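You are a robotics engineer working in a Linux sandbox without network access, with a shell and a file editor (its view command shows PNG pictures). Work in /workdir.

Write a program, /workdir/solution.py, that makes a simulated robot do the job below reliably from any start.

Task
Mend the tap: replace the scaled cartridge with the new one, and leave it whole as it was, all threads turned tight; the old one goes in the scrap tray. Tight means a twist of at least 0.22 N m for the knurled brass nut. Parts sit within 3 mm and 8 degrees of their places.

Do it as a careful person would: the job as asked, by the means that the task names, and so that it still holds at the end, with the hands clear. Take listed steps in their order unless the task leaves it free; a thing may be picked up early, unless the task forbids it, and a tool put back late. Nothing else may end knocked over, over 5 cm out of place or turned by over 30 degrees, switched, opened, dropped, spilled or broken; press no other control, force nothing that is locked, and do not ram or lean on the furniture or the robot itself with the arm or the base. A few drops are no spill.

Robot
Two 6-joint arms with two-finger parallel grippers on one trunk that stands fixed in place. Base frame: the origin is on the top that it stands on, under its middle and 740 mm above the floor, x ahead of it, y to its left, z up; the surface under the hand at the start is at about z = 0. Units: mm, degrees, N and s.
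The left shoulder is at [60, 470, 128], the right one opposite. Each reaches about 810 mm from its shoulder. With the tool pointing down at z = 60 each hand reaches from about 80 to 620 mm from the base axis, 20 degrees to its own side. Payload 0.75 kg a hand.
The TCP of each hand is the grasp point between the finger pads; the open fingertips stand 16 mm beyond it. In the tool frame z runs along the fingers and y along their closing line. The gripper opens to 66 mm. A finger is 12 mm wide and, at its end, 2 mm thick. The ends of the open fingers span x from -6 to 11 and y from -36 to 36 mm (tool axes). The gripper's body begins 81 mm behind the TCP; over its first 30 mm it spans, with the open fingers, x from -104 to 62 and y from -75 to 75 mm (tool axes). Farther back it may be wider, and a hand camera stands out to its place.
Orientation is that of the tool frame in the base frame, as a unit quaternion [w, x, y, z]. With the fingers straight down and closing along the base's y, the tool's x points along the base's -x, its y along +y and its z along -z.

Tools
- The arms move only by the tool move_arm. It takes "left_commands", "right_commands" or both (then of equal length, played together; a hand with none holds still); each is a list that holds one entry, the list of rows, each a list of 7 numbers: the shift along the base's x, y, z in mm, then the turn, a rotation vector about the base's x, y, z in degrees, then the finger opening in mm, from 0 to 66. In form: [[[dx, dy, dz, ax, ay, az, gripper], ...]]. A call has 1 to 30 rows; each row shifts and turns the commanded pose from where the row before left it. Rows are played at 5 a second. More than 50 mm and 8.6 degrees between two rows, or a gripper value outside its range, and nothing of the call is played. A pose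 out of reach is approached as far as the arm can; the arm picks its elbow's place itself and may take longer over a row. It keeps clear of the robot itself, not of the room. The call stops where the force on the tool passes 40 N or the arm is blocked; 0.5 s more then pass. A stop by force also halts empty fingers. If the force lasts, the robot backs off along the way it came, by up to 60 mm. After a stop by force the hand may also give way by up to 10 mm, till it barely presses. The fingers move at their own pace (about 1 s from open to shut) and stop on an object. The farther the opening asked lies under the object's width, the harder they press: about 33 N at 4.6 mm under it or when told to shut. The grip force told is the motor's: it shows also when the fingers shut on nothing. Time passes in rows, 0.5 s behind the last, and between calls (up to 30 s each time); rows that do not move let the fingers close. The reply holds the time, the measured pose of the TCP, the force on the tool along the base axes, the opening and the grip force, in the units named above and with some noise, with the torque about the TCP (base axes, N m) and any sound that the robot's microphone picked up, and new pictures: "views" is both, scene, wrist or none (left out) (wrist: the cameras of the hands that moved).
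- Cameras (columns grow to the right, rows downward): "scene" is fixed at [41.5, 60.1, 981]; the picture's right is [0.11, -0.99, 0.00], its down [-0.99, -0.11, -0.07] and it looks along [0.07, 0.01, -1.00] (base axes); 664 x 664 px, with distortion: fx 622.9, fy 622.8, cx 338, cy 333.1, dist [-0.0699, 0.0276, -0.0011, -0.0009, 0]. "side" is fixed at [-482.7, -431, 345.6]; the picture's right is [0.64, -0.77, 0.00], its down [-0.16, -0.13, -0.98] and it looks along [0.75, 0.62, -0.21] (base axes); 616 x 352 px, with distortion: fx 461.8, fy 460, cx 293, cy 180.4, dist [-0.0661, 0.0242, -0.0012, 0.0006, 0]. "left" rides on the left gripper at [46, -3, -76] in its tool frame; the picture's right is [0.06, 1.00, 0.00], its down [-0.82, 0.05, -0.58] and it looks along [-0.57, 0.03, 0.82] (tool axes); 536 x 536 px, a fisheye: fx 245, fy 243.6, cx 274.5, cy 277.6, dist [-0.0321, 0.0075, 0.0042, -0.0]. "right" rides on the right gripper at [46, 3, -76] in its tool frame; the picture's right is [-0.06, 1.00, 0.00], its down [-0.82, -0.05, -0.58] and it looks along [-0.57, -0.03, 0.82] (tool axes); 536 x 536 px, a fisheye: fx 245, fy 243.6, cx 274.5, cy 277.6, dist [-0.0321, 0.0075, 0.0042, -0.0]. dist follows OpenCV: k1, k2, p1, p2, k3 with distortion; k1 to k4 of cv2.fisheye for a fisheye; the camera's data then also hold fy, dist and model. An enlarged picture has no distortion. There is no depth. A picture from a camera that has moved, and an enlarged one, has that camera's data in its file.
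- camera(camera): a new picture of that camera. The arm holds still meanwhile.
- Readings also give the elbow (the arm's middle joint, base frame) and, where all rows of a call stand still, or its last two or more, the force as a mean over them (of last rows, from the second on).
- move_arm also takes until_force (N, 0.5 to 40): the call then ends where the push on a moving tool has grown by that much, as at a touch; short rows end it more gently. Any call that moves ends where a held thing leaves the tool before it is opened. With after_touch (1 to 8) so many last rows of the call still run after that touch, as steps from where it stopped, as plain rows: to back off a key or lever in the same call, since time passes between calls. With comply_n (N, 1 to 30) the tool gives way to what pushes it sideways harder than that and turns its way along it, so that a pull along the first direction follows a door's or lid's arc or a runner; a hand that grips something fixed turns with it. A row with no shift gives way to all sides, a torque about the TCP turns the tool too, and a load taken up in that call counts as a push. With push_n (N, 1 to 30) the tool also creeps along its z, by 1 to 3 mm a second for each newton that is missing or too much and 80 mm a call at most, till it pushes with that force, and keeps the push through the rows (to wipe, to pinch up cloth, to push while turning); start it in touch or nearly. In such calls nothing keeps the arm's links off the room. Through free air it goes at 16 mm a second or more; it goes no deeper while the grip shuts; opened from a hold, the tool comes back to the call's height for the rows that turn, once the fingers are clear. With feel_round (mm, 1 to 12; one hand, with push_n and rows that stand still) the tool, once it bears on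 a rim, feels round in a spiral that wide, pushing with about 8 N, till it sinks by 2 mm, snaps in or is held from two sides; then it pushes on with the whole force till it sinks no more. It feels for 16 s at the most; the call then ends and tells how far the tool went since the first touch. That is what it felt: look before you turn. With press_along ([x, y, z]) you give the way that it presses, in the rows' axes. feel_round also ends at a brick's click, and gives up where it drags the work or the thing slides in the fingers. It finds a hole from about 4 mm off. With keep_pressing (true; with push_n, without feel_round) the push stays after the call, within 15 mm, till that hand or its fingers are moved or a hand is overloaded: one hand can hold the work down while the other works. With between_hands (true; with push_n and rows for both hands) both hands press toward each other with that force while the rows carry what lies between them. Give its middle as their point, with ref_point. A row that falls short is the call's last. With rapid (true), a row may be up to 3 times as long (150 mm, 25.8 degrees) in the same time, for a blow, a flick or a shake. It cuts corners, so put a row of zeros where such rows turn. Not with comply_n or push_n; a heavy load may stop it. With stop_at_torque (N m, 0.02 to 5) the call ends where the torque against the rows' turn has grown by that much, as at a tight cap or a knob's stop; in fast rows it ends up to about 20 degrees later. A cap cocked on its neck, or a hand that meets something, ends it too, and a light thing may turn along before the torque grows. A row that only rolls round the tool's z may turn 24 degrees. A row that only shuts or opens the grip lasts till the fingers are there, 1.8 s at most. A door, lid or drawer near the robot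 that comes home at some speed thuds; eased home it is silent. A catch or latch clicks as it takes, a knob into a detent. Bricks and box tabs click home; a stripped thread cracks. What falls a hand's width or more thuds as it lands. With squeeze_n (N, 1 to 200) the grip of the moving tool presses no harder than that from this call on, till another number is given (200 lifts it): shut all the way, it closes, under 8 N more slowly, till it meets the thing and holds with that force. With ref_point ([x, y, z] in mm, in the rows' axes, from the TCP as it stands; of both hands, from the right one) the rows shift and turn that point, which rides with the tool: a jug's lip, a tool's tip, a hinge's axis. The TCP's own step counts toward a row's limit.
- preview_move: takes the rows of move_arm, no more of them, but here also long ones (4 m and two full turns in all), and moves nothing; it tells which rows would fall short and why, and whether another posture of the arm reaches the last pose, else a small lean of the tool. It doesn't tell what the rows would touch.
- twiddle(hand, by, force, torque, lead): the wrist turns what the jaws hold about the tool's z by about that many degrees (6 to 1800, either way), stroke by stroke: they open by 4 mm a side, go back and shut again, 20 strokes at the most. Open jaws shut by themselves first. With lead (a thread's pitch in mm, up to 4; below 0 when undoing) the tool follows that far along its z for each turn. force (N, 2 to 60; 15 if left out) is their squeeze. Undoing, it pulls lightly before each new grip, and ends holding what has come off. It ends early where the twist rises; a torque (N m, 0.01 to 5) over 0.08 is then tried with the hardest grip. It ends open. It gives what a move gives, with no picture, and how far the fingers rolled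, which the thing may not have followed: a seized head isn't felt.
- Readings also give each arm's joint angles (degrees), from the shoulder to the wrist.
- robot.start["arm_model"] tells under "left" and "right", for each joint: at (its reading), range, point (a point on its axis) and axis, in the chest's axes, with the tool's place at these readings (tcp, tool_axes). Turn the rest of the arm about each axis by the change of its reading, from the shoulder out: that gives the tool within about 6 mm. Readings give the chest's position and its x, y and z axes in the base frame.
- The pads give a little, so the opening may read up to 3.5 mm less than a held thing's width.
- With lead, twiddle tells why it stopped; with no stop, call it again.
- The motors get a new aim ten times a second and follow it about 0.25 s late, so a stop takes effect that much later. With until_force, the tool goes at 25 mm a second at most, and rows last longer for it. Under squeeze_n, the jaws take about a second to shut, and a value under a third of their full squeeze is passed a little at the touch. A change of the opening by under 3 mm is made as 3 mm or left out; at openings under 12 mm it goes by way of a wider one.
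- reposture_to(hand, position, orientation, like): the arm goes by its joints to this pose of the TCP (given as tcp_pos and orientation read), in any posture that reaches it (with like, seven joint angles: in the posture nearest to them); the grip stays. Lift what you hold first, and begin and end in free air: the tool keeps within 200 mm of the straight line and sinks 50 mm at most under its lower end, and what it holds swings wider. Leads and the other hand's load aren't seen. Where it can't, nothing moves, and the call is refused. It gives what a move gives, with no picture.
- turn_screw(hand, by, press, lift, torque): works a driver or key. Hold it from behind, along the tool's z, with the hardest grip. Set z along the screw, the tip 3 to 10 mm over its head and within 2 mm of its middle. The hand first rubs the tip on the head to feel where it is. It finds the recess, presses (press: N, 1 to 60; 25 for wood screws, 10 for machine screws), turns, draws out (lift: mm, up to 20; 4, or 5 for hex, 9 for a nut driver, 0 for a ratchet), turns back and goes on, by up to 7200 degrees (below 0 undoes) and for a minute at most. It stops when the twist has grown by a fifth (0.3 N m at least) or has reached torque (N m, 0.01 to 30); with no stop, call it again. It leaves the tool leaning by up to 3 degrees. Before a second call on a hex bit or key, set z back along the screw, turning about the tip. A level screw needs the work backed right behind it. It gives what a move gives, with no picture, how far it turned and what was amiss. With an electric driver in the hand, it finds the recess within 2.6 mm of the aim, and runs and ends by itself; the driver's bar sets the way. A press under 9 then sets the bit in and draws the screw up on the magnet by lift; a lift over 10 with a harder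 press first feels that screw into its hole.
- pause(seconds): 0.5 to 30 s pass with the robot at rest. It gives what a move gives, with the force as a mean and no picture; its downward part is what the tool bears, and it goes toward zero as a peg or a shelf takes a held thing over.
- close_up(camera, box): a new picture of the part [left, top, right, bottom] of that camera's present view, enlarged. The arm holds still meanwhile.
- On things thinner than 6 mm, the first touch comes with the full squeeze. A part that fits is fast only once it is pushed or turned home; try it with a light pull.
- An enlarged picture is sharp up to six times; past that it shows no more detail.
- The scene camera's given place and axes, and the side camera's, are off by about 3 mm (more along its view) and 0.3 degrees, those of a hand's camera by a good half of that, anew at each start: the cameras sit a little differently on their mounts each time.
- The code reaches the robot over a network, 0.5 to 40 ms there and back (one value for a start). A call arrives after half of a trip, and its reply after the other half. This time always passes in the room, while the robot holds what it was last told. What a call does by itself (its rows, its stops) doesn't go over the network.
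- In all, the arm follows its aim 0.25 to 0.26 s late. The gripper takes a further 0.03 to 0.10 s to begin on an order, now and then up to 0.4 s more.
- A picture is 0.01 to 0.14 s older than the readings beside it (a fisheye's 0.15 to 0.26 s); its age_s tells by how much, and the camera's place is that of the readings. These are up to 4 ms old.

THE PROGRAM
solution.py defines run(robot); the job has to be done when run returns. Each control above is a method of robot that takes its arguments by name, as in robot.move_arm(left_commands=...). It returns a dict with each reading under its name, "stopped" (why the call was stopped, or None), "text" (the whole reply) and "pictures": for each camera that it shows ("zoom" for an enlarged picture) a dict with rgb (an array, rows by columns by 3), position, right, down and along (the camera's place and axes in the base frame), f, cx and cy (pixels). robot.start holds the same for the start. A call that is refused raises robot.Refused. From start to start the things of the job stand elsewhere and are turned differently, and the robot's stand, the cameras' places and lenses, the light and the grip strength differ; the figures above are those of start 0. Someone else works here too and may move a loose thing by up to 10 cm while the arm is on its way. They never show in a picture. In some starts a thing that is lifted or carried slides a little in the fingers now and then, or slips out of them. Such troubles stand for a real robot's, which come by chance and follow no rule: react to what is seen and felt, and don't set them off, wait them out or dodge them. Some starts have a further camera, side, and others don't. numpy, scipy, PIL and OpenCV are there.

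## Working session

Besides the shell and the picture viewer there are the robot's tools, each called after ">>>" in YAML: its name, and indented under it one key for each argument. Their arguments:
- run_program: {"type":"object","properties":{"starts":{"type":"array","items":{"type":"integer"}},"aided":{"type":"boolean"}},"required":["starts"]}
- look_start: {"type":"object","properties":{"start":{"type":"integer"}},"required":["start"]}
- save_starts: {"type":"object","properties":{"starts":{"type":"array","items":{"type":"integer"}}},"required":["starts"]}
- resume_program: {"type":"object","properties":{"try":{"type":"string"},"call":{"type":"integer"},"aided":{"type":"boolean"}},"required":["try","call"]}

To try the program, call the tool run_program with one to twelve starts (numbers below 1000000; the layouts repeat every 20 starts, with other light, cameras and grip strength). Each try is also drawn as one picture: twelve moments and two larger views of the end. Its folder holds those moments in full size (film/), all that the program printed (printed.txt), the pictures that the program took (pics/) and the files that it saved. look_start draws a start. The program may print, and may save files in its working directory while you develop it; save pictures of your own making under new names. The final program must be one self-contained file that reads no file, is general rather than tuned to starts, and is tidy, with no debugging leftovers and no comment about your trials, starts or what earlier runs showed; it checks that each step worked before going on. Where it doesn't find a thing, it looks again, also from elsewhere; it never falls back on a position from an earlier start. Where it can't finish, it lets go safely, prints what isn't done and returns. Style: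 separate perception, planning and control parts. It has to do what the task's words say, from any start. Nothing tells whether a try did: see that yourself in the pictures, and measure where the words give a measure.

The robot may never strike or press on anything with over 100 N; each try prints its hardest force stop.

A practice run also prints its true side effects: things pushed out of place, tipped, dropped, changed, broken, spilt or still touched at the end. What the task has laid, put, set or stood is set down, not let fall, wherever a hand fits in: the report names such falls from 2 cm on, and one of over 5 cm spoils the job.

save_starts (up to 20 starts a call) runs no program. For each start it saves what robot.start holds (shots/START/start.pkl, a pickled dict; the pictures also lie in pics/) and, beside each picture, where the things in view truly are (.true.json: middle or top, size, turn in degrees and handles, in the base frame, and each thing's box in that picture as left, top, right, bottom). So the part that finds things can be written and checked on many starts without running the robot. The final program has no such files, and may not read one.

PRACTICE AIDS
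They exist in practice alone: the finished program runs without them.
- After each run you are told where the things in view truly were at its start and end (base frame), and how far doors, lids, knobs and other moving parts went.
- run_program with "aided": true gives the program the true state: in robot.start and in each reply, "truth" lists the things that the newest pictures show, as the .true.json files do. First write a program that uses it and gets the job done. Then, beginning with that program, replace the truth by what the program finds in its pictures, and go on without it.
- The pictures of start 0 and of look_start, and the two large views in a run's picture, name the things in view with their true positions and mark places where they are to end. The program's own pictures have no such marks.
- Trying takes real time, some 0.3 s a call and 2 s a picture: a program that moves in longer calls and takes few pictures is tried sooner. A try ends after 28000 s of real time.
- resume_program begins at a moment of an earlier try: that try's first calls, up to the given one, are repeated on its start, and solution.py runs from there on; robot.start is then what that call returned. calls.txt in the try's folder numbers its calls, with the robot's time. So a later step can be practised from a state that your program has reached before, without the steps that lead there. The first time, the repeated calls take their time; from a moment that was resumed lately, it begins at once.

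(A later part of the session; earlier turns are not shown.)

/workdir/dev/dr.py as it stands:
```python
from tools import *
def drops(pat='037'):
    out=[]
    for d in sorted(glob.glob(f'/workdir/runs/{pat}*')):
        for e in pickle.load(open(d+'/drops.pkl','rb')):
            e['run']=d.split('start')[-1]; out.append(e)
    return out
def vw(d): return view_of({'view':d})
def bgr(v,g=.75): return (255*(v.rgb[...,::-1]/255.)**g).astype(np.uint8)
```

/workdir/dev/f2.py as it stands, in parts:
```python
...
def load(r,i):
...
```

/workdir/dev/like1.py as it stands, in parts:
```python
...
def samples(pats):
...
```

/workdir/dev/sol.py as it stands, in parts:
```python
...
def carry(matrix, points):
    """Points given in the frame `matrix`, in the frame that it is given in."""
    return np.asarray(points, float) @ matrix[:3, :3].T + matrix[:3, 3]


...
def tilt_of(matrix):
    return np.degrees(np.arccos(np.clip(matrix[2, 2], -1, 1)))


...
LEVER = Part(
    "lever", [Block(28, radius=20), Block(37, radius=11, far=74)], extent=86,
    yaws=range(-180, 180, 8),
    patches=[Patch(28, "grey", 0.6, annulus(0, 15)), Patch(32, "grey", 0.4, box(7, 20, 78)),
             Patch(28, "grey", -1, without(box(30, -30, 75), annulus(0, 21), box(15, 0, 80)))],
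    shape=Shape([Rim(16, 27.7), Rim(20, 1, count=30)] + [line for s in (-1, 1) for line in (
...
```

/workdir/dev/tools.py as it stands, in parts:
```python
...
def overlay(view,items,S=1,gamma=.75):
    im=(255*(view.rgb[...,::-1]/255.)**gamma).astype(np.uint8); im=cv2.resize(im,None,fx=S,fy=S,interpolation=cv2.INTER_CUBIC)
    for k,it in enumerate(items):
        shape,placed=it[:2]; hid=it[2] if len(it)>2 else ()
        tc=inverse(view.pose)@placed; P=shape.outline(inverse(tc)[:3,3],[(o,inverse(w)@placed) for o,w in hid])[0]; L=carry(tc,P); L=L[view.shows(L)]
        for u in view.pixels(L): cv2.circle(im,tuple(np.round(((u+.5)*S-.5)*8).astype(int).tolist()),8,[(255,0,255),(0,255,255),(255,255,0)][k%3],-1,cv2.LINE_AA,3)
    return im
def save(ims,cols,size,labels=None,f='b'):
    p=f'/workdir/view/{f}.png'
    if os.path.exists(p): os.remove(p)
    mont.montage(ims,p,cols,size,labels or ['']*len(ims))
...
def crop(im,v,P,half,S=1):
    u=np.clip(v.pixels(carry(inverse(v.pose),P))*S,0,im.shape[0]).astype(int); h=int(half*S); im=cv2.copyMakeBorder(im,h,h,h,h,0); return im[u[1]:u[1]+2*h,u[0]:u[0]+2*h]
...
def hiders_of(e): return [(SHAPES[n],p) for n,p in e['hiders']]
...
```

```bash
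cd /workdir; cat src/g2_job.py
```

```text
# ======================================================================================
# The job: handling things
# ======================================================================================

ATTEMPTS = 10
PITCH = 1.33  # of the nut's thread
TIGHT = 0.45  # N m as read, which takes in the friction of the wrist


class Mender:
    def __init__(self, robot):
        self.robot, self.bench = robot, Bench()
        self.crew = Crew(robot, self.bench)
        self.scout = Scout(robot, self.bench, self.crew)

    def steps(self):
        yield "find the things", self.scout.survey
        for part in COVERS:
            yield f"take off the {part.name}", partial(self.take_off, part)
        yield "put the scaled cartridge into the scrap tray", self.scrap
        for part in (NEW_CARTRIDGE, *COVERS[::-1]):
            yield f"fit the {part.name}", partial(self.put_on, part)
        yield "move the hands clear", partial(self.crew.use, None)

    def attempt(self, step):
        """Do a step; after a mishap, put things in order and do it again."""
        for count in range(ATTEMPTS):
            try:
                if count:
                    self.recover()
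                return step()
            except Mishap as mishap:
                print(f"  {mishap}")
        raise GiveUp("it went wrong again and again")

    # After a mishap

    def recover(self):
        self.empty_hand()
        for part in list(self.bench.lost):
            self.rescue(part)

    def empty_hand(self):
        """Get the hand that is out empty and clear."""
        hand, bench = self.crew.busy, self.bench
        if hand is None:
            return
        hand.set_fingers(hand.width)
        part = hand.load
        if part and hand.opening > 4:
            if part in bench.lost:
                return self.land(hand)
            if part not in bench.places:
                if bench.at_tap(hand.pose):
                    self.lift(hand, STEM_TOP)
                return self.park(hand, hand.pose[:2, 3])
            hand.touch_down()
        if part:
            bench.lose(part, hand.pose)
        self.let_go(hand)

    def withdraw(self):
        """Break the job off: put down what is held, if need be on what is below, and move clear."""
        def put_down():
            if self.crew.busy and self.crew.busy.load:
                self.crew.busy.touch_down()
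                self.let_go(self.crew.busy)

        for step in (self.empty_hand, put_down, partial(self.crew.use, None)):
            with suppress(Mishap, GiveUp, self.robot.Refused):
                step()

    def let_go(self, hand):
        self.release(hand)
        hand.rise(max(min(hand.arm.ceiling(hand.pose[:2, 3]), 190) - hand.pose[2, 3], 0))
        hand.width = OPEN

    def rescue(self, part):
        """Find a lost part, and stand it up at a free place unless it stands already."""
        for _ in range(5):
            placed = self.scout.find_lost(part)
            if placed is None:
                del self.bench.lost[part]
                return
            self.land(self.pick_leaning(part, placed))
        raise Mishap(f"the {part.name} does not come to stand")

    def shift(self, part):
        """Move a part that cannot be taken from above to a free place, and begin the step anew."""
        placed = self.bench.places[part]
        self.bench.lose(part, placed)
        self.land(self.pick_leaning(part, placed))
        raise Mishap(f"the {part.name} stood awkwardly and has been moved")

    def pick_leaning(self, part, placed):
        """Take a part that lies anyhow, and give the hand that holds it."""
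        crew = self.crew
        for hand in sorted(crew.hands, key=lambda hand: hand is not crew.nearest(placed)):
            self.scout.make_ready(hand)
            hand.width = wide_opening(part)
            tool = crew.swing_in(hand, grasps(self.bench, hand.arm, part, placed))
            if tool is not None:
                break
        else:
            raise Mishap(f"no hand can get at the {part.name}")
        over, goal = hand.pose, self.scout.see_lying(hand, part, placed) @ tool
        hand.settle(upright(z=45) @ goal, within=2.5)
        hand.glide(upright(z=8) @ goal, pace=8)
        hand.settle(upright(z=8) @ goal, within=1.5)
        hand.glide(goal, pace=4)
        hand.set_fingers(SHUT)
        if all(abs(hand.opening - width) > 6 for width in part.holds.values()):
            raise Mishap(f"the {part.name} is not between the fingers as it should be")
        hand.rise(over[2, 3] - goal[2, 3], pace=8)
        hand.load, hand.held = part, inverse(tool) @ placed
        return hand

    def land(self, hand):
        """Set down a load that lies aslant in the fingers; pressing swings it onto its foot."""
        bench, part = self.bench, hand.load
        near = bench.places[TAP][:2, 3]
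        tool = self.crew.swing_in(hand, landings(bench, hand.arm, part, hand.held, near))
        if tool is None:
            raise GiveUp(f"there is no free place for the {part.name}")
        hand.glide(upright(z=16) @ tool, pace=10)
        hand.touch_down()
        hand.press(10)
        hand.press(1)
        bench.lose(part, hand.load_pose @ pose(part.middle))
        self.release(hand)

    # Picking up and setting down

    def pick(self, hand, part, for_tap=False):
        """Take a part from the tap or from the table, and lift it clear."""
        bench, scout = self.bench, self.scout
        scout.make_ready(hand)
        fitted = part in bench.fitted
        screwed = fitted and part is NUT
        hand.width = min(part.width + 24, OPEN)
        if part is NEW_CARTRIDGE and for_tap and not fitted:
            scout.read_lug(hand)
        yaw = bench.stroke(hand.arm)[0] if screwed else bench.grip_yaw(hand.arm, part, for_tap)
        if yaw is None:
            self.shift(part)
        self.crew.travel(hand, bench.hover(part, yaw), least=120)
        if not fitted:
            scout.see_on_table(hand, part)
        elif not scout.see_on_tap(hand, part):
            bench.lose(part, bench.places[part])
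            raise Mishap(f"the {part.name} does not show on the tap")
        place = bench.places[part]
        if fitted and abs(place[2, 3] - part.seat) < 2.5:
            place[2, 3] = part.seat
        if part.grip_yaws:
            yaw += wrap(yaw_of(place) - yaw, 90)
        goal = upright(*place[:2, 3], place[2, 3] + part.grip, yaw) @ DOWN
        if not (fitted or hand.can_follow([bench.hover(part, yaw), goal])):
            self.shift(part)
        hand.settle(bench.hover(part, yaw), within=2.5)
        hand.glide(upright(z=3) @ goal, pace=10)
        hand.settle(goal, within=1.2, within_height=1.0)
        hand.load, hand.held = part, inverse(goal) @ place
        self.take_hold(hand)
        if screwed:
            self.unscrew(hand)
        if fitted and part is RING:
            self.leave_cartridge(hand)
        self.lift(hand, (NECK_TOP if part in CARTRIDGES else STEM_TOP) if fitted else 0)
        self.check_hold(hand)
        bench.take(part)

    def leave_cartridge(self, hand):
        """Raise the ring a little and make sure that the cartridge under it does not follow."""
        bench = self.bench
        hand.rise(8, pace=4)
        bench.places[RING] = hand.load_pose
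        for part in bench.fitted.intersection(CARTRIDGES):
            if self.scout.see_on_tap(hand, part) and bench.places[part][2, 3] > part.seat + 4:
                bench.fit(part)
                raise Mishap("the fingers have caught the cartridge as well as the ring")

    @staticmethod
    def lift(hand, over):
        """Raise the hand until its load is clear of this height."""
        height = max(over + 14 + hand.held[2, 3], hand.pose[2, 3])
        hand.glide(upright(*hand.pose[:2, 3], height, yaw_of(hand.pose)) @ DOWN, pace=8)

    def take_hold(self, hand):
        hand.set_fingers(SHUT)
        self.check_hold(hand)

    @staticmethod
    def check_hold(hand):
        if abs(hand.opening - hand.load.width) > 3:
            raise Mishap(f"the {hand.load.name} is not between the fingers as it should be")

    @staticmethod
    def release(hand):
        hand.play([np.array([0, 0, 2.5, 0, 0, 0])])
        hand.set_fingers(hand.opening + 20)
        hand.load = None

    def set_down(self, hand, xy, floor=0.0):
        """Stand the part that the hand holds at this place."""
        bench, part = self.bench, hand.load
        self.scout.see_load(hand)
        hand.glide(upright(*xy, floor + 12, yaw_of(hand.load_pose)) @ inverse(hand.held), pace=10)
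        hand.touch_down()
        place = upright(*hand.load_pose[:2, 3], floor, yaw_of(hand.load_pose))
        self.release(hand)
        bench.places[part] = place
        hand.glide(bench.hover(part, yaw_of(hand.pose)))
        self.scout.see_on_table(hand, part)

    def park(self, hand, near, others=()):
        """Stand the hand's load at a free place that the other hands given reach as well."""
        bench, part = self.bench, hand.load
        self.scout.refresh()
        xy = bench.free_spots([each.arm for each in (hand, *others)], part, near)[0]
        twist = hand.arm.twist(hand.pose[:2, 3], yaw_of(hand.pose))
        yaw = bench.best_yaw(hand.arm, xy, part.grip, twist=twist, load=hull(part, hand.held))
        self.crew.travel(hand, upright(*xy, hand.held[2, 3] + 24, yaw) @ DOWN)
        self.set_down(hand, xy)

    def fetch(self, part, goal, for_tap=False):
        """Get a part into a hand that reaches the goal, by way of the table if need be."""
        crew, places = self.crew, self.bench.places
        takers, givers = crew.able(goal), crew.able(places[part])
        if not takers:
            raise GiveUp(f"the place for the {part.name} is out of reach")
        if not givers:
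            self.shift(part)
        if not crew.able(places[part], goal):
            between = (places[part][:2, 3] + goal[:2, 3]) / 2
            self.pick(givers[0], part)
            self.park(givers[0], between, takers[:1])
        hand = next(iter(crew.able(places[part], goal)), takers[0])
        self.pick(hand, part, for_tap)
        return hand

    # The nut

    def regrip(self, hand, yaw):
        """Open the fingers round the nut, turn the wrist to this yaw and take hold again."""
        hand.set_fingers(OPEN)
        arm, xy = hand.arm, hand.pose[:2, 3]
        hand.roll(arm.twist(xy, yaw_of(hand.pose)) - arm.twist(xy, yaw))
        middle = self.bench.seat(NUT, NUT.proud / 2 + NUT.grip)[:3, 3]
        hand.settle(upright(*middle, yaw) @ DOWN, within=1.3)
        self.take_hold(hand)

    def turn_nut(self, hand, angle, **options):
        turned = hand.roll(angle, **options)
        self.check_hold(hand)
        return turned

    def unscrew(self, hand):
        low, high = self.bench.stroke(hand.arm)
        loose = self.bench.places[NUT][2, 3] > NUT.seat + NUT.proud - 1.5
        to_go = 0 if loose else 360 * NUT.proud / PITCH + 90
        for stroke in range(20):
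            height = hand.pose[2, 3]
            if stroke or not loose:
                to_go -= self.turn_nut(hand, -np.clip(to_go + 10, 70, high - low))
            if to_go <= 0:
                hand.rise(18, pace=4)
                if hand.pose[2, 3] - height > 8:
                    return
                hand.play([np.array([0, 0, -18, 0, 0, 0])])
            self.regrip(hand, low)
        raise Mishap("the nut does not come off")

    def screw(self, hand):
        low, high = self.bench.stroke(hand.arm)
        self.turn_nut(hand, min(high - low, 150), pace=15, **pushing(3))
        self.bench.fit(NUT)
        for _ in range(24):
            self.regrip(hand, high)
            self.turn_nut(hand, high - low, pace=10, stop_at_torque=0.15)
            if hand.reply["stopped"]:
                self.regrip(hand, high)
                for _ in range(20):
                    hand.play([np.r_[0, 0, 0, 3 * hand.roll_axis], STILL, STILL])
                    if -hand.torque > TIGHT:
                        return
        raise Mishap("the nut does not come tight")

    # The steps

    def take_off(self, part):
        if part in self.bench.fitted:
            tap = self.bench.places[TAP]
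            hand = self.crew.nearest(tap)
            self.pick(hand, part)
            self.park(hand, tap[:2, 3])

    def scrap(self):
        bench, part = self.bench, OLD_CARTRIDGE
        if bench.in_tray(bench.places[part]):
            return
        self.scout.refresh()
        hand = self.fetch(part, bench.places[TRAY])
        for _ in range(4):
            known = bench.places[TRAY]
            yaw = bench.best_yaw(hand.arm, known[:2, 3], part.grip, {TRAY})
            self.crew.travel(hand, upright(*known[:2, 3], part.grip + 55, yaw) @ DOWN)
            place = self.scout.spot(hand.look(), TRAY, known[:2, 3], 130)
            if place is None:
                self.scout.hunt(TRAY)
                continue
            bench.places[TRAY] = place
            if distance(place, known) < 15:
                self.set_down(hand, place[:2, 3], TRAY_FLOOR)
                break
        if part not in bench.places or not bench.in_tray(bench.places[part]):
            raise Mishap("the scaled cartridge is not in the scrap tray")

    def line_up(self, hand):
        """Bring the hand's load upright over its seat, just short of where it may touch."""
        bench, part = self.bench, hand.load
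        tap = bench.places[TAP]
        if part.grip_yaws:
            yaw = yaw_of(tap) - yaw_of(hand.load_pose) + yaw_of(hand.pose)
        elif part is NUT:
            yaw = bench.stroke(hand.arm)[1]
        else:
            yaws = np.arange(-180, 180, 10.0)
            yaw = yaws[bench.merit_at_tap(hand.arm, part, yaws).argmax()]
        over = NECK_TOP if part in CARTRIDGES else STEM_TOP
        self.crew.travel(hand, upright(*tap[:2, 3], over + 18 + part.grip, yaw) @ DOWN)
        view = self.scout.see_load(hand)
        if view is None or not firmly_held(part, hand.held):
            raise Mishap(f"the {part.name} has shifted in the fingers")
        self.scout.sight_tap(hand, view, tap, spread(1, 1, 1.5, 0.3, 0.3, 0.5), tap)
        turn = 0 if part.grip_yaws else yaw_of(hand.load_pose) - yaw_of(tap)
        goal = bench.seat(part) @ upright(yaw=turn) @ inverse(hand.held)
        hand.settle(upright(z=over + 14 - part.seat) @ goal, within=1.5, lever=part.grip)
        if over > part.seat + part.entry:
            hand.glide(upright(z=part.entry + 13) @ goal, pace=6)
        hand.settle(upright(z=part.entry + 3) @ goal, within=0.8, lever=part.grip, sink=3.5)

    def feel_in(self, hand):
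        """Lower the load onto the tap, working it in where it catches; tell whether it is in."""
        part = hand.load
        depth = part.seat + part.proud + 3
        for count in range(4):
            if count:
                miss = step_between(hand.load_pose, self.bench.seat(part))[:2]
                hand.stir(miss, swing=8 if part.grip_yaws and count > 1 else 0)
            hand.touch_down()
            if count and hand.load_pose[2, 3] > depth:
                self.scout.see_load(hand)
            if hand.load_pose[2, 3] < depth:
                return True
            if tilt_of(hand.load_pose) > 5:
                break
        return False

    def insert(self, hand):
        for _ in range(4):
            self.line_up(hand)
            hand.snapped = False
            if self.feel_in(hand):
                return
            self.lift(hand, NECK_TOP if hand.load in CARTRIDGES else STEM_TOP)
        raise Mishap(f"the {hand.load.name} does not go in")

    @staticmethod
    def snap_home(hand):
        for force in (8, 14, 19, 24, 29, 30):
            if not hand.snapped:
                hand.press(force)
        hand.press(1)
        if not hand.snapped:
            raise Mishap(f"the {hand.load.name} does not snap home")

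    def put_on(self, part):
        bench = self.bench
        hand = self.fetch(part, bench.places[TAP], for_tap=True)
        self.insert(hand)
        if part is NUT:
            self.screw(hand)
        elif part.proud:
            self.snap_home(hand)
        self.release(hand)
        bench.fit(part)
        hand.glide(bench.hover(part, yaw_of(hand.pose)))
        if not self.scout.see_on_tap(hand, part) or bench.places[part][2, 3] > part.seat + 2.8:
            raise Mishap(f"the {part.name} does not sit as it should")
        bench.fit(part)


def run(robot):
    mender = Mender(robot)
    steps = list(mender.steps())
    for index, (name, step) in enumerate(steps):
        print(name)
        try:
            mender.attempt(step)
        except (GiveUp, robot.Refused) as reason:
            print(f"Stopped: {reason}. Not done: {'; '.join(name for name, _ in steps[index:])}.")
            mender.withdraw()
            return
    print("The tap is mended.")
```

```bash
cd /workdir; cat dev/like2.py; sleep 420; cat /tmp/like2.txt
```

```text
from like1 import *
import time
from multiprocessing import Pool
S=[e for e in samples(["038","039","040"]) if e["good"] or e["score"]>.2]+[e for e in samples(["042","044"]) if (e["good"] and e["score"]<.1) or (not e["good"] and e["score"]>.035)]
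S=[e for i,e in enumerate(S) if i%2==0 or e["score"]<.06 and e["good"]]; print(len(S))
def one(i):
    e=S[i]; part=PARTS[e['name']]; V=[vw(d) for d in e['views']]; hid=hiders_of(e)
    s,P=Likeness(V,part,e['point'],hid).find(on_tap=e['point'][2]>60)
    t=e['t']; c=carry(P,CEN.get(part.name,(0,0,part.height/2)))
    good=t is not None and np.linalg.norm(c-t['centre'])<14
    near=t is not None and np.linalg.norm(e['point'][:2]-t['centre'][:2])<45
    b=Bench(); b.places[TAP]=hid[0][1]
    return e['id'],e['name'][:4],good,near,s,b.admits(part,P),e['score'],e['good'],P
if __name__=='__main__':
    t0=time.time(); R=Pool(2).map(one,range(len(S)),1); pickle.dump(R,open('/tmp/like2.pkl','wb'))
    for nm in sorted({r[1] for r in R}):
        print(nm,'good:',' '.join(f"{r[4]:.2f}{'' if r[5] else 'x'}" for r in sorted(R,key=lambda r:r[4]) if r[1]==nm and r[2]),
          '| missed:',' '.join(f"{r[0]}={r[4]:.2f}" for r in R if r[1]==nm and r[3] and not r[2]),
          '| false:',' '.join(f"{r[0]}={r[4]:.2f}{'' if r[5] else 'x'}" for r in sorted(R,key=lambda r:-r[4]) if r[1]==nm and not r[2] and not r[3] and r[4]>.04))
    print(len(S),time.time()-t0)
48
```

```bash
cd /workdir; ls; ls runs 2>/dev/null | tail -20; cat dev/resc.sh; sleep 120; cat /tmp/like2.txt
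```

```text
build.py
dev
mont.py
pics
runs
shots
solution.py
src
src_v35
src_v37
start0
view
041_start33
041_start34
041_start9
042_start40
042_start41
042_start43
042_start44
042_start46
042_start47
042_start52
042_start55
043_start43
044_start60
044_start61
044_start62
044_start63
044_start64
044_start65
044_start66
044_start67
#!/bin/bash
for d in /workdir/runs/$1*; do echo "== $(basename $d)"; grep -E "!! (like|swing|prev|forced|stopped)|^  [a-z]|^[ST]|thud" $d/log.txt | grep -v "torque grew" | sed -E 's/^ +//; s/!! //; s/likeness //; s/ +/ /g; s/\. /  /g' | cut -c1-150; done
48
dome good: 0.27 0.33 0.39 0.40 | missed:  | false: 
leve good: 0.16 0.16 0.17 0.17 0.19 0.20 0.20 0.22 0.24 0.25 0.26 0.35 0.41 0.45 | missed:  | false: 44.64#36=0.17 42.46#29=0.15 42.46#22=0.14 42.43#19=0.14 44.60#52=0.14 42.43#33=0.14 44.60#92=0.14x 42.43#46=0.13 42.46#32=0.12 42.43#24=0.11 42.43#53=0.11 44.60#72=0.10 44.63#22=0.10 44.64#20=0.09 42.43#41=0.07
nut good: 0.27 0.38 0.45 0.47 | missed:  | false: 40.7#102=0.09x 40.7#86=0.06x 40.5#51=0.06x 40.5#96=0.06x 40.7#65=0.04x
ring good: 0.35 | missed:  | false: 
scal good:  | missed:  | false: 42.46#69=0.11
48 544.955148935318
```

```bash
cd /workdir/dev; cat like1.py | head -70; cat dbg_tail.py 2>/dev/null | head -150; ls
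```

```text
from dr import *
CEN={'lever':(0,32,18.5)}
def samples(pats):
    out=[]
    for pat in pats:
      for d in sorted(glob.glob(f'/workdir/runs/{pat}*')):
        for e in pickle.load(open(d+'/log.pkl','rb')):
            if e['kind']=='likeness':
                part=PARTS[e['name']]; t=truth_of(e); e['id']=f"{d.split('/')[-1][1:3]}.{d.split('start')[-1]}#{e['n']}"
                e['good']=t is not None and np.linalg.norm(carry(e['pose'],CEN.get(part.name,(0,0,part.height/2)))-t['centre'])<14
                e['t']=t; out.append(e)
    return out
if __name__=='__main__':
    S=samples(['038','040']); ims=[]; lab=[]
    for e in S:
        if e['score']<.07: continue
        part=PARTS[e['name']]; V=[vw(d) for d in e['views']]; hid=hiders_of(e); P=e['pose']
        C=pose(part.middle); M=[match(v,part.contour,P,spread(2.5,2.5,2.5,4,4,4),hid) for v in V]
        col=[v.sample(v.share('brass' if part is NUT else part.patches[0].colours),carry(P,part.body)[None]).mean() for v in V]
        print(e['id'],e['name'][:4],'GOOD' if e['good'] else '-   ',f"{e['score']:.2f} sup {M[0].support:.2f} {M[1].support:.2f} col {col[0]:.2f} {col[1]:.2f}")
        ims.append(crop(overlay(V[0],[(part.contour,P,hid)]),V[0],carry(P,part.middle),150)); lab.append(e['id']+('+' if e['good'] else ''))
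    save(ims[:40],8,220,lab[:40])
__pycache__
base.py
bfit.py
cal4.pkl
dbg.py
dr.py
drop.py
e.py
ed.py
efit.py
ex.py
ex20.py
ex21.py
ex22.py
ex23.py
ex24.py
ex5.py
ex6.py
f1.py
f2.py
f3.py
f4.py
fall.py
fall2.py
fall3.py
k1.py
k2.py
k3.py
k4.pkl
k4.py
like1.py
like2.py
models.py
moved.py
peek.py
plan1.py
plan2.py
rec.py
rec0.py
resc.sh
sh.py
sheet.py
sol.py
sum.py
sup.py
t1.py
t2.py
t3.py
t4.py
t5.py
t6.py
t7.py
t8.py
tools.py
trunk1.py
x1.py
x2.py
x3.py
x4.py
```

```bash
cd /workdir/dev; cat dr.py; cat dbg.py; cat drop.py ex24.py; cat > like3.py <<'E'
from like1 import *
R=pickle.load(open('/tmp/like2.pkl','rb')); S={e['id']:e for e in samples(["042","044"])}
ims=[];lab=[]
for r in sorted(R,key=lambda r:-r[4]):
    if r[1]=='leve' and not r[2] and r[4]>.1 and r[0] in S:
        e=S[r[0]]; part=LEVER; V=[vw(d) for d in e['views']]; hid=hiders_of(e); P=r[8]
        for v in V: ims.append(crop(overlay(v,[(part.contour,P,hid)]),v,carry(P,part.middle),170)); lab.append(f"{r[0]} {r[4]:.2f}")
        print(r[0],round(r[4],2),e['point'].round(),carry(P,part.middle).round(),round(tilt_of(P)),e['t'] and np.round(e['t']['centre']))
save(ims[:24],6,260,lab[:24])
E
python like3.py
```

```text
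from tools import *
def drops(pat='037'):
    out=[]
    for d in sorted(glob.glob(f'/workdir/runs/{pat}*')):
        for e in pickle.load(open(d+'/drops.pkl','rb')):
            e['run']=d.split('start')[-1]; out.append(e)
    return out
def vw(d): return view_of({'view':d})
def bgr(v,g=.75): return (255*(v.rgb[...,::-1]/255.)**g).astype(np.uint8)
import pickle as _pk, os as _os, time as _time, sys as _sys
np.set_printoptions(precision=1,suppress=True,linewidth=170)
_N={}; _LOG=[]; _ST={'robot':None,'truth':None,'t':0,'calls':0,'n':0}
for _k,_v in list(globals().items()):
    if isinstance(_v,Part): _N[id(_v.shape)]=_N[id(_v.contour)]=_v.name
    elif isinstance(_v,Shape): _N[id(_v)]=_k
def _overlay(view,shape,placed,hid,txt):
    im=(255*(view.rgb[...,::-1]/255.)**.8).astype(np.uint8).copy()
    if shape is not None and placed is not None:
        tc=inverse(view.pose)@placed; P=shape.outline(inverse(tc)[:3,3],[(o,inverse(w)@placed) for o,w in hid])[0]; L=carry(tc,P); L=L[view.shows(L)]
        for u in view.pixels(L): cv2.circle(im,tuple(np.round(u*8).astype(int).tolist()),9,(255,0,255),-1,cv2.LINE_AA,3)
    elif placed is not None:
        u=view.pixels(carry(inverse(view.pose),placed[:3,3])); cv2.circle(im,tuple(np.clip(u,-999,999).astype(int).tolist()),8,(255,0,255),1)
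    cv2.putText(im,txt,(4,40),0,.7,(0,255,255),2); _os.makedirs('dbg',exist_ok=True); cv2.imwrite(f"dbg/{_ST['n']:03d}.jpg",im); _ST['n']+=1
def _vd(view): return dict(rgb=cv2.imencode('.png',view.rgb)[1],**{k:v for k,v in view.__dict__.items() if k not in('rgb','smooth','chroma','shares')})
def _tr(name):
    key={'new cartridge':'cartridge','scaled cartridge':'scaled','dome cover':'dome'}.get(name,name)
    for t in _ST['truth'] or []:
        if 'centre' in t and (t['name']==key if key=='cartridge' else key in t['name'] and key!='tap'): return f" true {t['centre'][:2]} z{t['foot_top_z'][0]} y{t['yaw']} t{t['tilt']}"
    return ''
def _p(M): return f"{M[:3,3]} y{yaw_of(M):.1f} t{tilt_of(M):.1f}"
_match=match
def match(view,shape,guess,cov,hiders=()):
    m=_match(view,shape,guess,cov,hiders); name=_N.get(id(shape),'tap')
    print(f"   #{_ST['n']} t{_ST['t']:.0f} match {name} s{m.support:.2f} {_p(m.pose)} d{six(inverse(guess)@m.pose)}{_tr(name)}")
    _LOG.append(dict(n=_ST['n'],kind='match',name=name,view=_vd(view),guess=guess,cov=cov,pose=m.pose,support=m.support,hiders=[(_N.get(id(s)),p) for s,p in hiders],truth=_ST['truth'],by=_sys._getframe(1).f_code.co_name))
    _overlay(view,shape,m.pose,hiders,f"{name} {m.support:.2f}"); return m
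_search=search
def search(view,thing,centre,reach,*a,**k):
    s,p=_search(view,thing,centre,reach,*a,**k)
    print(f"   #{_ST['n']} t{_ST['t']:.0f} search {thing.name} ({view.lens},{reach}) s{s:.2f} {p is not None and _p(p)}{_tr(thing.name)}")
    _LOG.append(dict(n=_ST['n'],kind='search',name=thing.name,view=_vd(view),centre=centre,reach=reach,pose=p,score=s,truth=_ST['truth']))
    _overlay(view,None,p,(),f"{thing.name} {s:.2f}"); return s,p
_find=Likeness.find
def _dfind(self,on_tap):
    s,p=_find(self,on_tap)
    print(f"   #{_ST['n']} t{_ST['t']:.0f} !! likeness {self.part.name} at {self.point} s{s:.2f} mid{carry(p,self.part.middle)} t{tilt_of(p):.0f}{_tr(self.part.name)}")
    _LOG.append(dict(n=_ST['n'],kind='likeness',name=self.part.name,views=[_vd(v) for v in self.views],point=self.point,pose=p,score=s,hiders=[(_N.get(id(a)),b) for a,b in self.hiders],truth=_ST['truth']))
    _overlay(self.views[0],self.part.contour,p,self.hiders,f"like {self.part.name} {s:.2f}"); return s,p
Likeness.find=_dfind
_swing=Crew.swing_in
def _dswing(self,hand,ways):
    t=_swing(self,hand,ways); print(f"    c{_ST['calls']} t{_ST['t']:.0f} !! swing_in {hand.side} "+('NONE' if t is None else f"{t[:3,3]} y{yaw_of(t):.0f} lean{lean_of(t):.0f}"+(f" left{tilt_of(t@hand.held):.0f}" if hand.load else ''))); return t
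Crew.swing_in=_dswing
_can=Hand.can_follow
def _dcan(self,poses):
    r=_can(self,poses)
    if not r: print('    !! preview:',_REC[-1][1]['text'][:200])
    return r
Hand.can_follow=_dcan
_lug=find_lug
def find_lug(view,placed):
    r=_lug(view,placed); print(f"   lug {r is not None and yaw_of(r):.0f}{_tr('new cartridge')}"); return r
_cal=Arm.calibrate
def _calibrate(self,view,seen,tap,dev):
    p=_cal(self,view,seen,tap,dev); r,into,w=self.sightings[-1]
    res=[carry(into@inverse(self.forward(r+self.offsets)@self.mount)@p,[0,0,110])-[0,0,110] for r,into,w in self.sightings]
    print('   cal',self.offsets,six(inverse(self.given_mount)@self.finger_mount)[:3],six(inverse(self.finger_mount)@self.mount)[:3],_p(p),'res',res[-1],f'{np.abs(res).max():.1f}'); return p
Arm.calibrate=_calibrate
def _wrap(cls,name):
    f=getattr(cls,name)
    def g(self,*a,**k):
        c=_ST['calls']
        try: return f(self,*a,**k)
        finally:
            ex=f" under {(self.pose@self.held)[:3,3]}" if self.load else ''
            if name=='settle': ex=f" miss {step_between(self.pose,a[0])}"
            print(f"    c{_ST['calls']} {name}{[round(float(x),1) for x in a if np.isscalar(x)] or ''} x{_ST['calls']-c} {self.pose[:3,3]} y{yaw_of(self.pose):.0f} o{self.opening} M{-self.torque:.2f}{ex}")
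    setattr(cls,name,g)
for _n in('settle','touch_down','stir','roll','set_fingers'): _wrap(Hand,_n)
def _pack(rep):
    rep=dict(rep); rep['pictures']={k:{**p,'rgb':cv2.imencode('.png',p['rgb'])[1]} for k,p in (rep.get('pictures') or {}).items()}; return rep
def _unpack(rep):
    rep=dict(rep); rep['pictures']={k:{**p,'rgb':cv2.imdecode(p['rgb'],1)} for k,p in rep['pictures'].items()}; return rep
_REC=[]
class _Robot:
    def __init__(s,r):
        s.r=r; s.start=r.start; s.Refused=r.Refused; s.old=[]; s.f=open('trace.txt','w',buffering=1)
        if _RESUME:
            s.old=_pk.load(open(_RESUME[0],'rb'))[:_RESUME[1]+1]; s.start=_unpack(s.old[0][1])
            if s.old[-1][0]=='move_arm': s.old[-1]=('move_arm',_pack({**s.old[-1][1],**r.start,'pictures':{}}))
        _REC.append(('start',_pack(s.start)))
    def __getattr__(s,n):
        def f(**k):
            _ST['calls']+=1; c=_ST['calls']
            if c<len(s.old):
                assert s.old[c][0]==n,(c,n,s.old[c][0]); rep=_unpack(s.old[c][1])
            else: rep=getattr(s.r,n)(**k)
            _REC.append((n,_pack(rep))); _ST['t']=rep.get('time',_ST['t'])
            if rep.get('pictures'): _ST['truth']=rep.get('truth')
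            o={a:b for a,b in k.items() if 'commands' not in a}
            for h in('left','right'):
                if h+'_commands' in k and n=='move_arm':
                    R=np.array(k[h+'_commands'][0]); print(f"c{c} t{_ST['t']} {h[0]} n{len(R)} {R.sum(0)[:6]} w{R[-1,6]:.0f} {o or ''} -> {np.array(rep[h+'_tcp_pos'])} F{np.array(rep[h+'_wrist_force'])} Mz{rep[h+'_wrist_torque'][2]} o{rep[h+'_opening']} {rep.get('stopped') or ''} {rep.get('heard') or ''}",file=s.f)
            if rep.get('stopped') or rep.get('heard'): print(f"    c{c} t{_ST['t']} !! {rep.get('stopped')} / {rep.get('heard')}",o)
            return rep
        return f
_run=run
def run(robot):
    out=_sys.stdout; _sys.stdout=open('log.txt','w',buffering=1)
    try: _run(_Robot(robot))
    except Exception:
        import traceback; traceback.print_exc(file=_sys.stdout)
    finally:
        _sys.stdout=out; _pk.dump(_LOG,open('log.pkl','wb')); _pk.dump(_REC,open('replies.pkl','wb'))
        L=open('log.txt').read().splitlines(); S=[l for l in L if not l.startswith('   ') and (l.startswith(' ') or not l.startswith(('take','fit','put','find','move')))]
        print('\n'.join(S[-12:]))

# forced drops (practice only): _DROP[part] = list of sideways distances at which it is let go
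_DROP={}; _FROM={}
_send=Hand.send
def _dropping_send(self,steps,**options):
    part=self.load
    if not part or self.width>0 or options or not _DROP.get(part):
        _FROM.pop(self.side,None) if not part else None
        return _send(self,steps,**options)
    origin=_FROM.setdefault(self.side,self.pose[:3,3].copy())
    path=self.pose[:3,3]+np.cumsum(np.array(steps)[:,:3],axis=0)
    d=_DROP[part][0]; far=np.flatnonzero((np.linalg.norm(path[:,:2]-origin[:2],axis=1)>d if d>0 else path[:,2]-origin[2]>-d)&(path[:,2]>origin[2]-60)&(len(steps)>3))
    if not len(far): return _send(self,steps,**options)
    k=int(far[0]); _DROP[part].pop(0); _FROM.pop(self.side)
    rows=[[*map(float,s),0.0 if i<k else min(part.width+14,66.)] for i,s in enumerate(steps[:k+3])]
    self.robot.move_arm(**{f"{self.side}_commands":[rows]})
    _send(self,[STILL]*3); print(f"    c{_ST['calls']} !! forced drop of {part.name}: the held thing left the tool")
    self.reply={**self.reply,'stopped':'forced: the held thing left the tool'}
    return 'forced: the held thing left the tool'
Hand.send=_dropping_send
def _rng(robot): return np.random.default_rng(int(robot.start['pictures']['scene']['rgb'].astype(int).sum()))

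_attempt=Mender.attempt; _PLAN={}
def _att(self,step):
    if not _PLAN:
        rng=_rng(self.scout.robot); _PLAN['i']=-1
        _PLAN['d']={1:rng.uniform(10,60)}; _PLAN['rng']=rng
    _PLAN['i']+=1; i=_PLAN['i']; _DROP.clear()
    if i in _PLAN['d']: _DROP[[0,*COVERS,OLD_CARTRIDGE,NEW_CARTRIDGE,*COVERS[::-1]][i]]=[_PLAN['d'][i]]
    if i==2: raise SystemError('enough')
    return _attempt(self,step)
Mender.attempt=_att
44.64#36 0.17 [372.  26.  20.] [393.  37.  10.] 72 [148. 200.  16.]
42.46#29 0.15 [461. 131.  20.] [468.  99.  24.] 68 [259.  82.  16.]
42.46#22 0.14 [432. 109.  20.] [457. 103.  29.] 69 [259.  82.  16.]
42.43#19 0.14 [432. 492.  20.] [467. 447.   7.] 168 [ 96. 177.  16.]
44.60#52 0.14 [120.  50. 100.] [120.  64. 137.] 23 [318. 159.  13.]
42.43#33 0.14 [436. 488.  20.] [468. 448.   7.] 169 [129. 171.  16.]
44.60#92 0.14 [120.  50. 100.] [121.  59. 124.] 20 [318. 159.  13.]
42.43#46 0.13 [432. 488.  20.] [468. 450.   8.] 170 [109. 228.  16.]
42.46#32 0.12 [479. 138.  20.] [446. 118.  13.] 148 [259.  82.  16.]
42.43#24 0.11 [432. 488.  20.] [469. 448.   7.] 168 [105. 232.  16.]
42.43#53 0.11 [432. 492.  20.] [468. 446.   4.] 166 [120. 172.  16.]
44.60#72 0.1 [120.  50. 100.] [119.  64. 137.] 23 [318. 159.  13.]
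44.63#22 0.1 [366. 172.  20.] [349. 139.  11.] 163 [363. 104.  16.]
```

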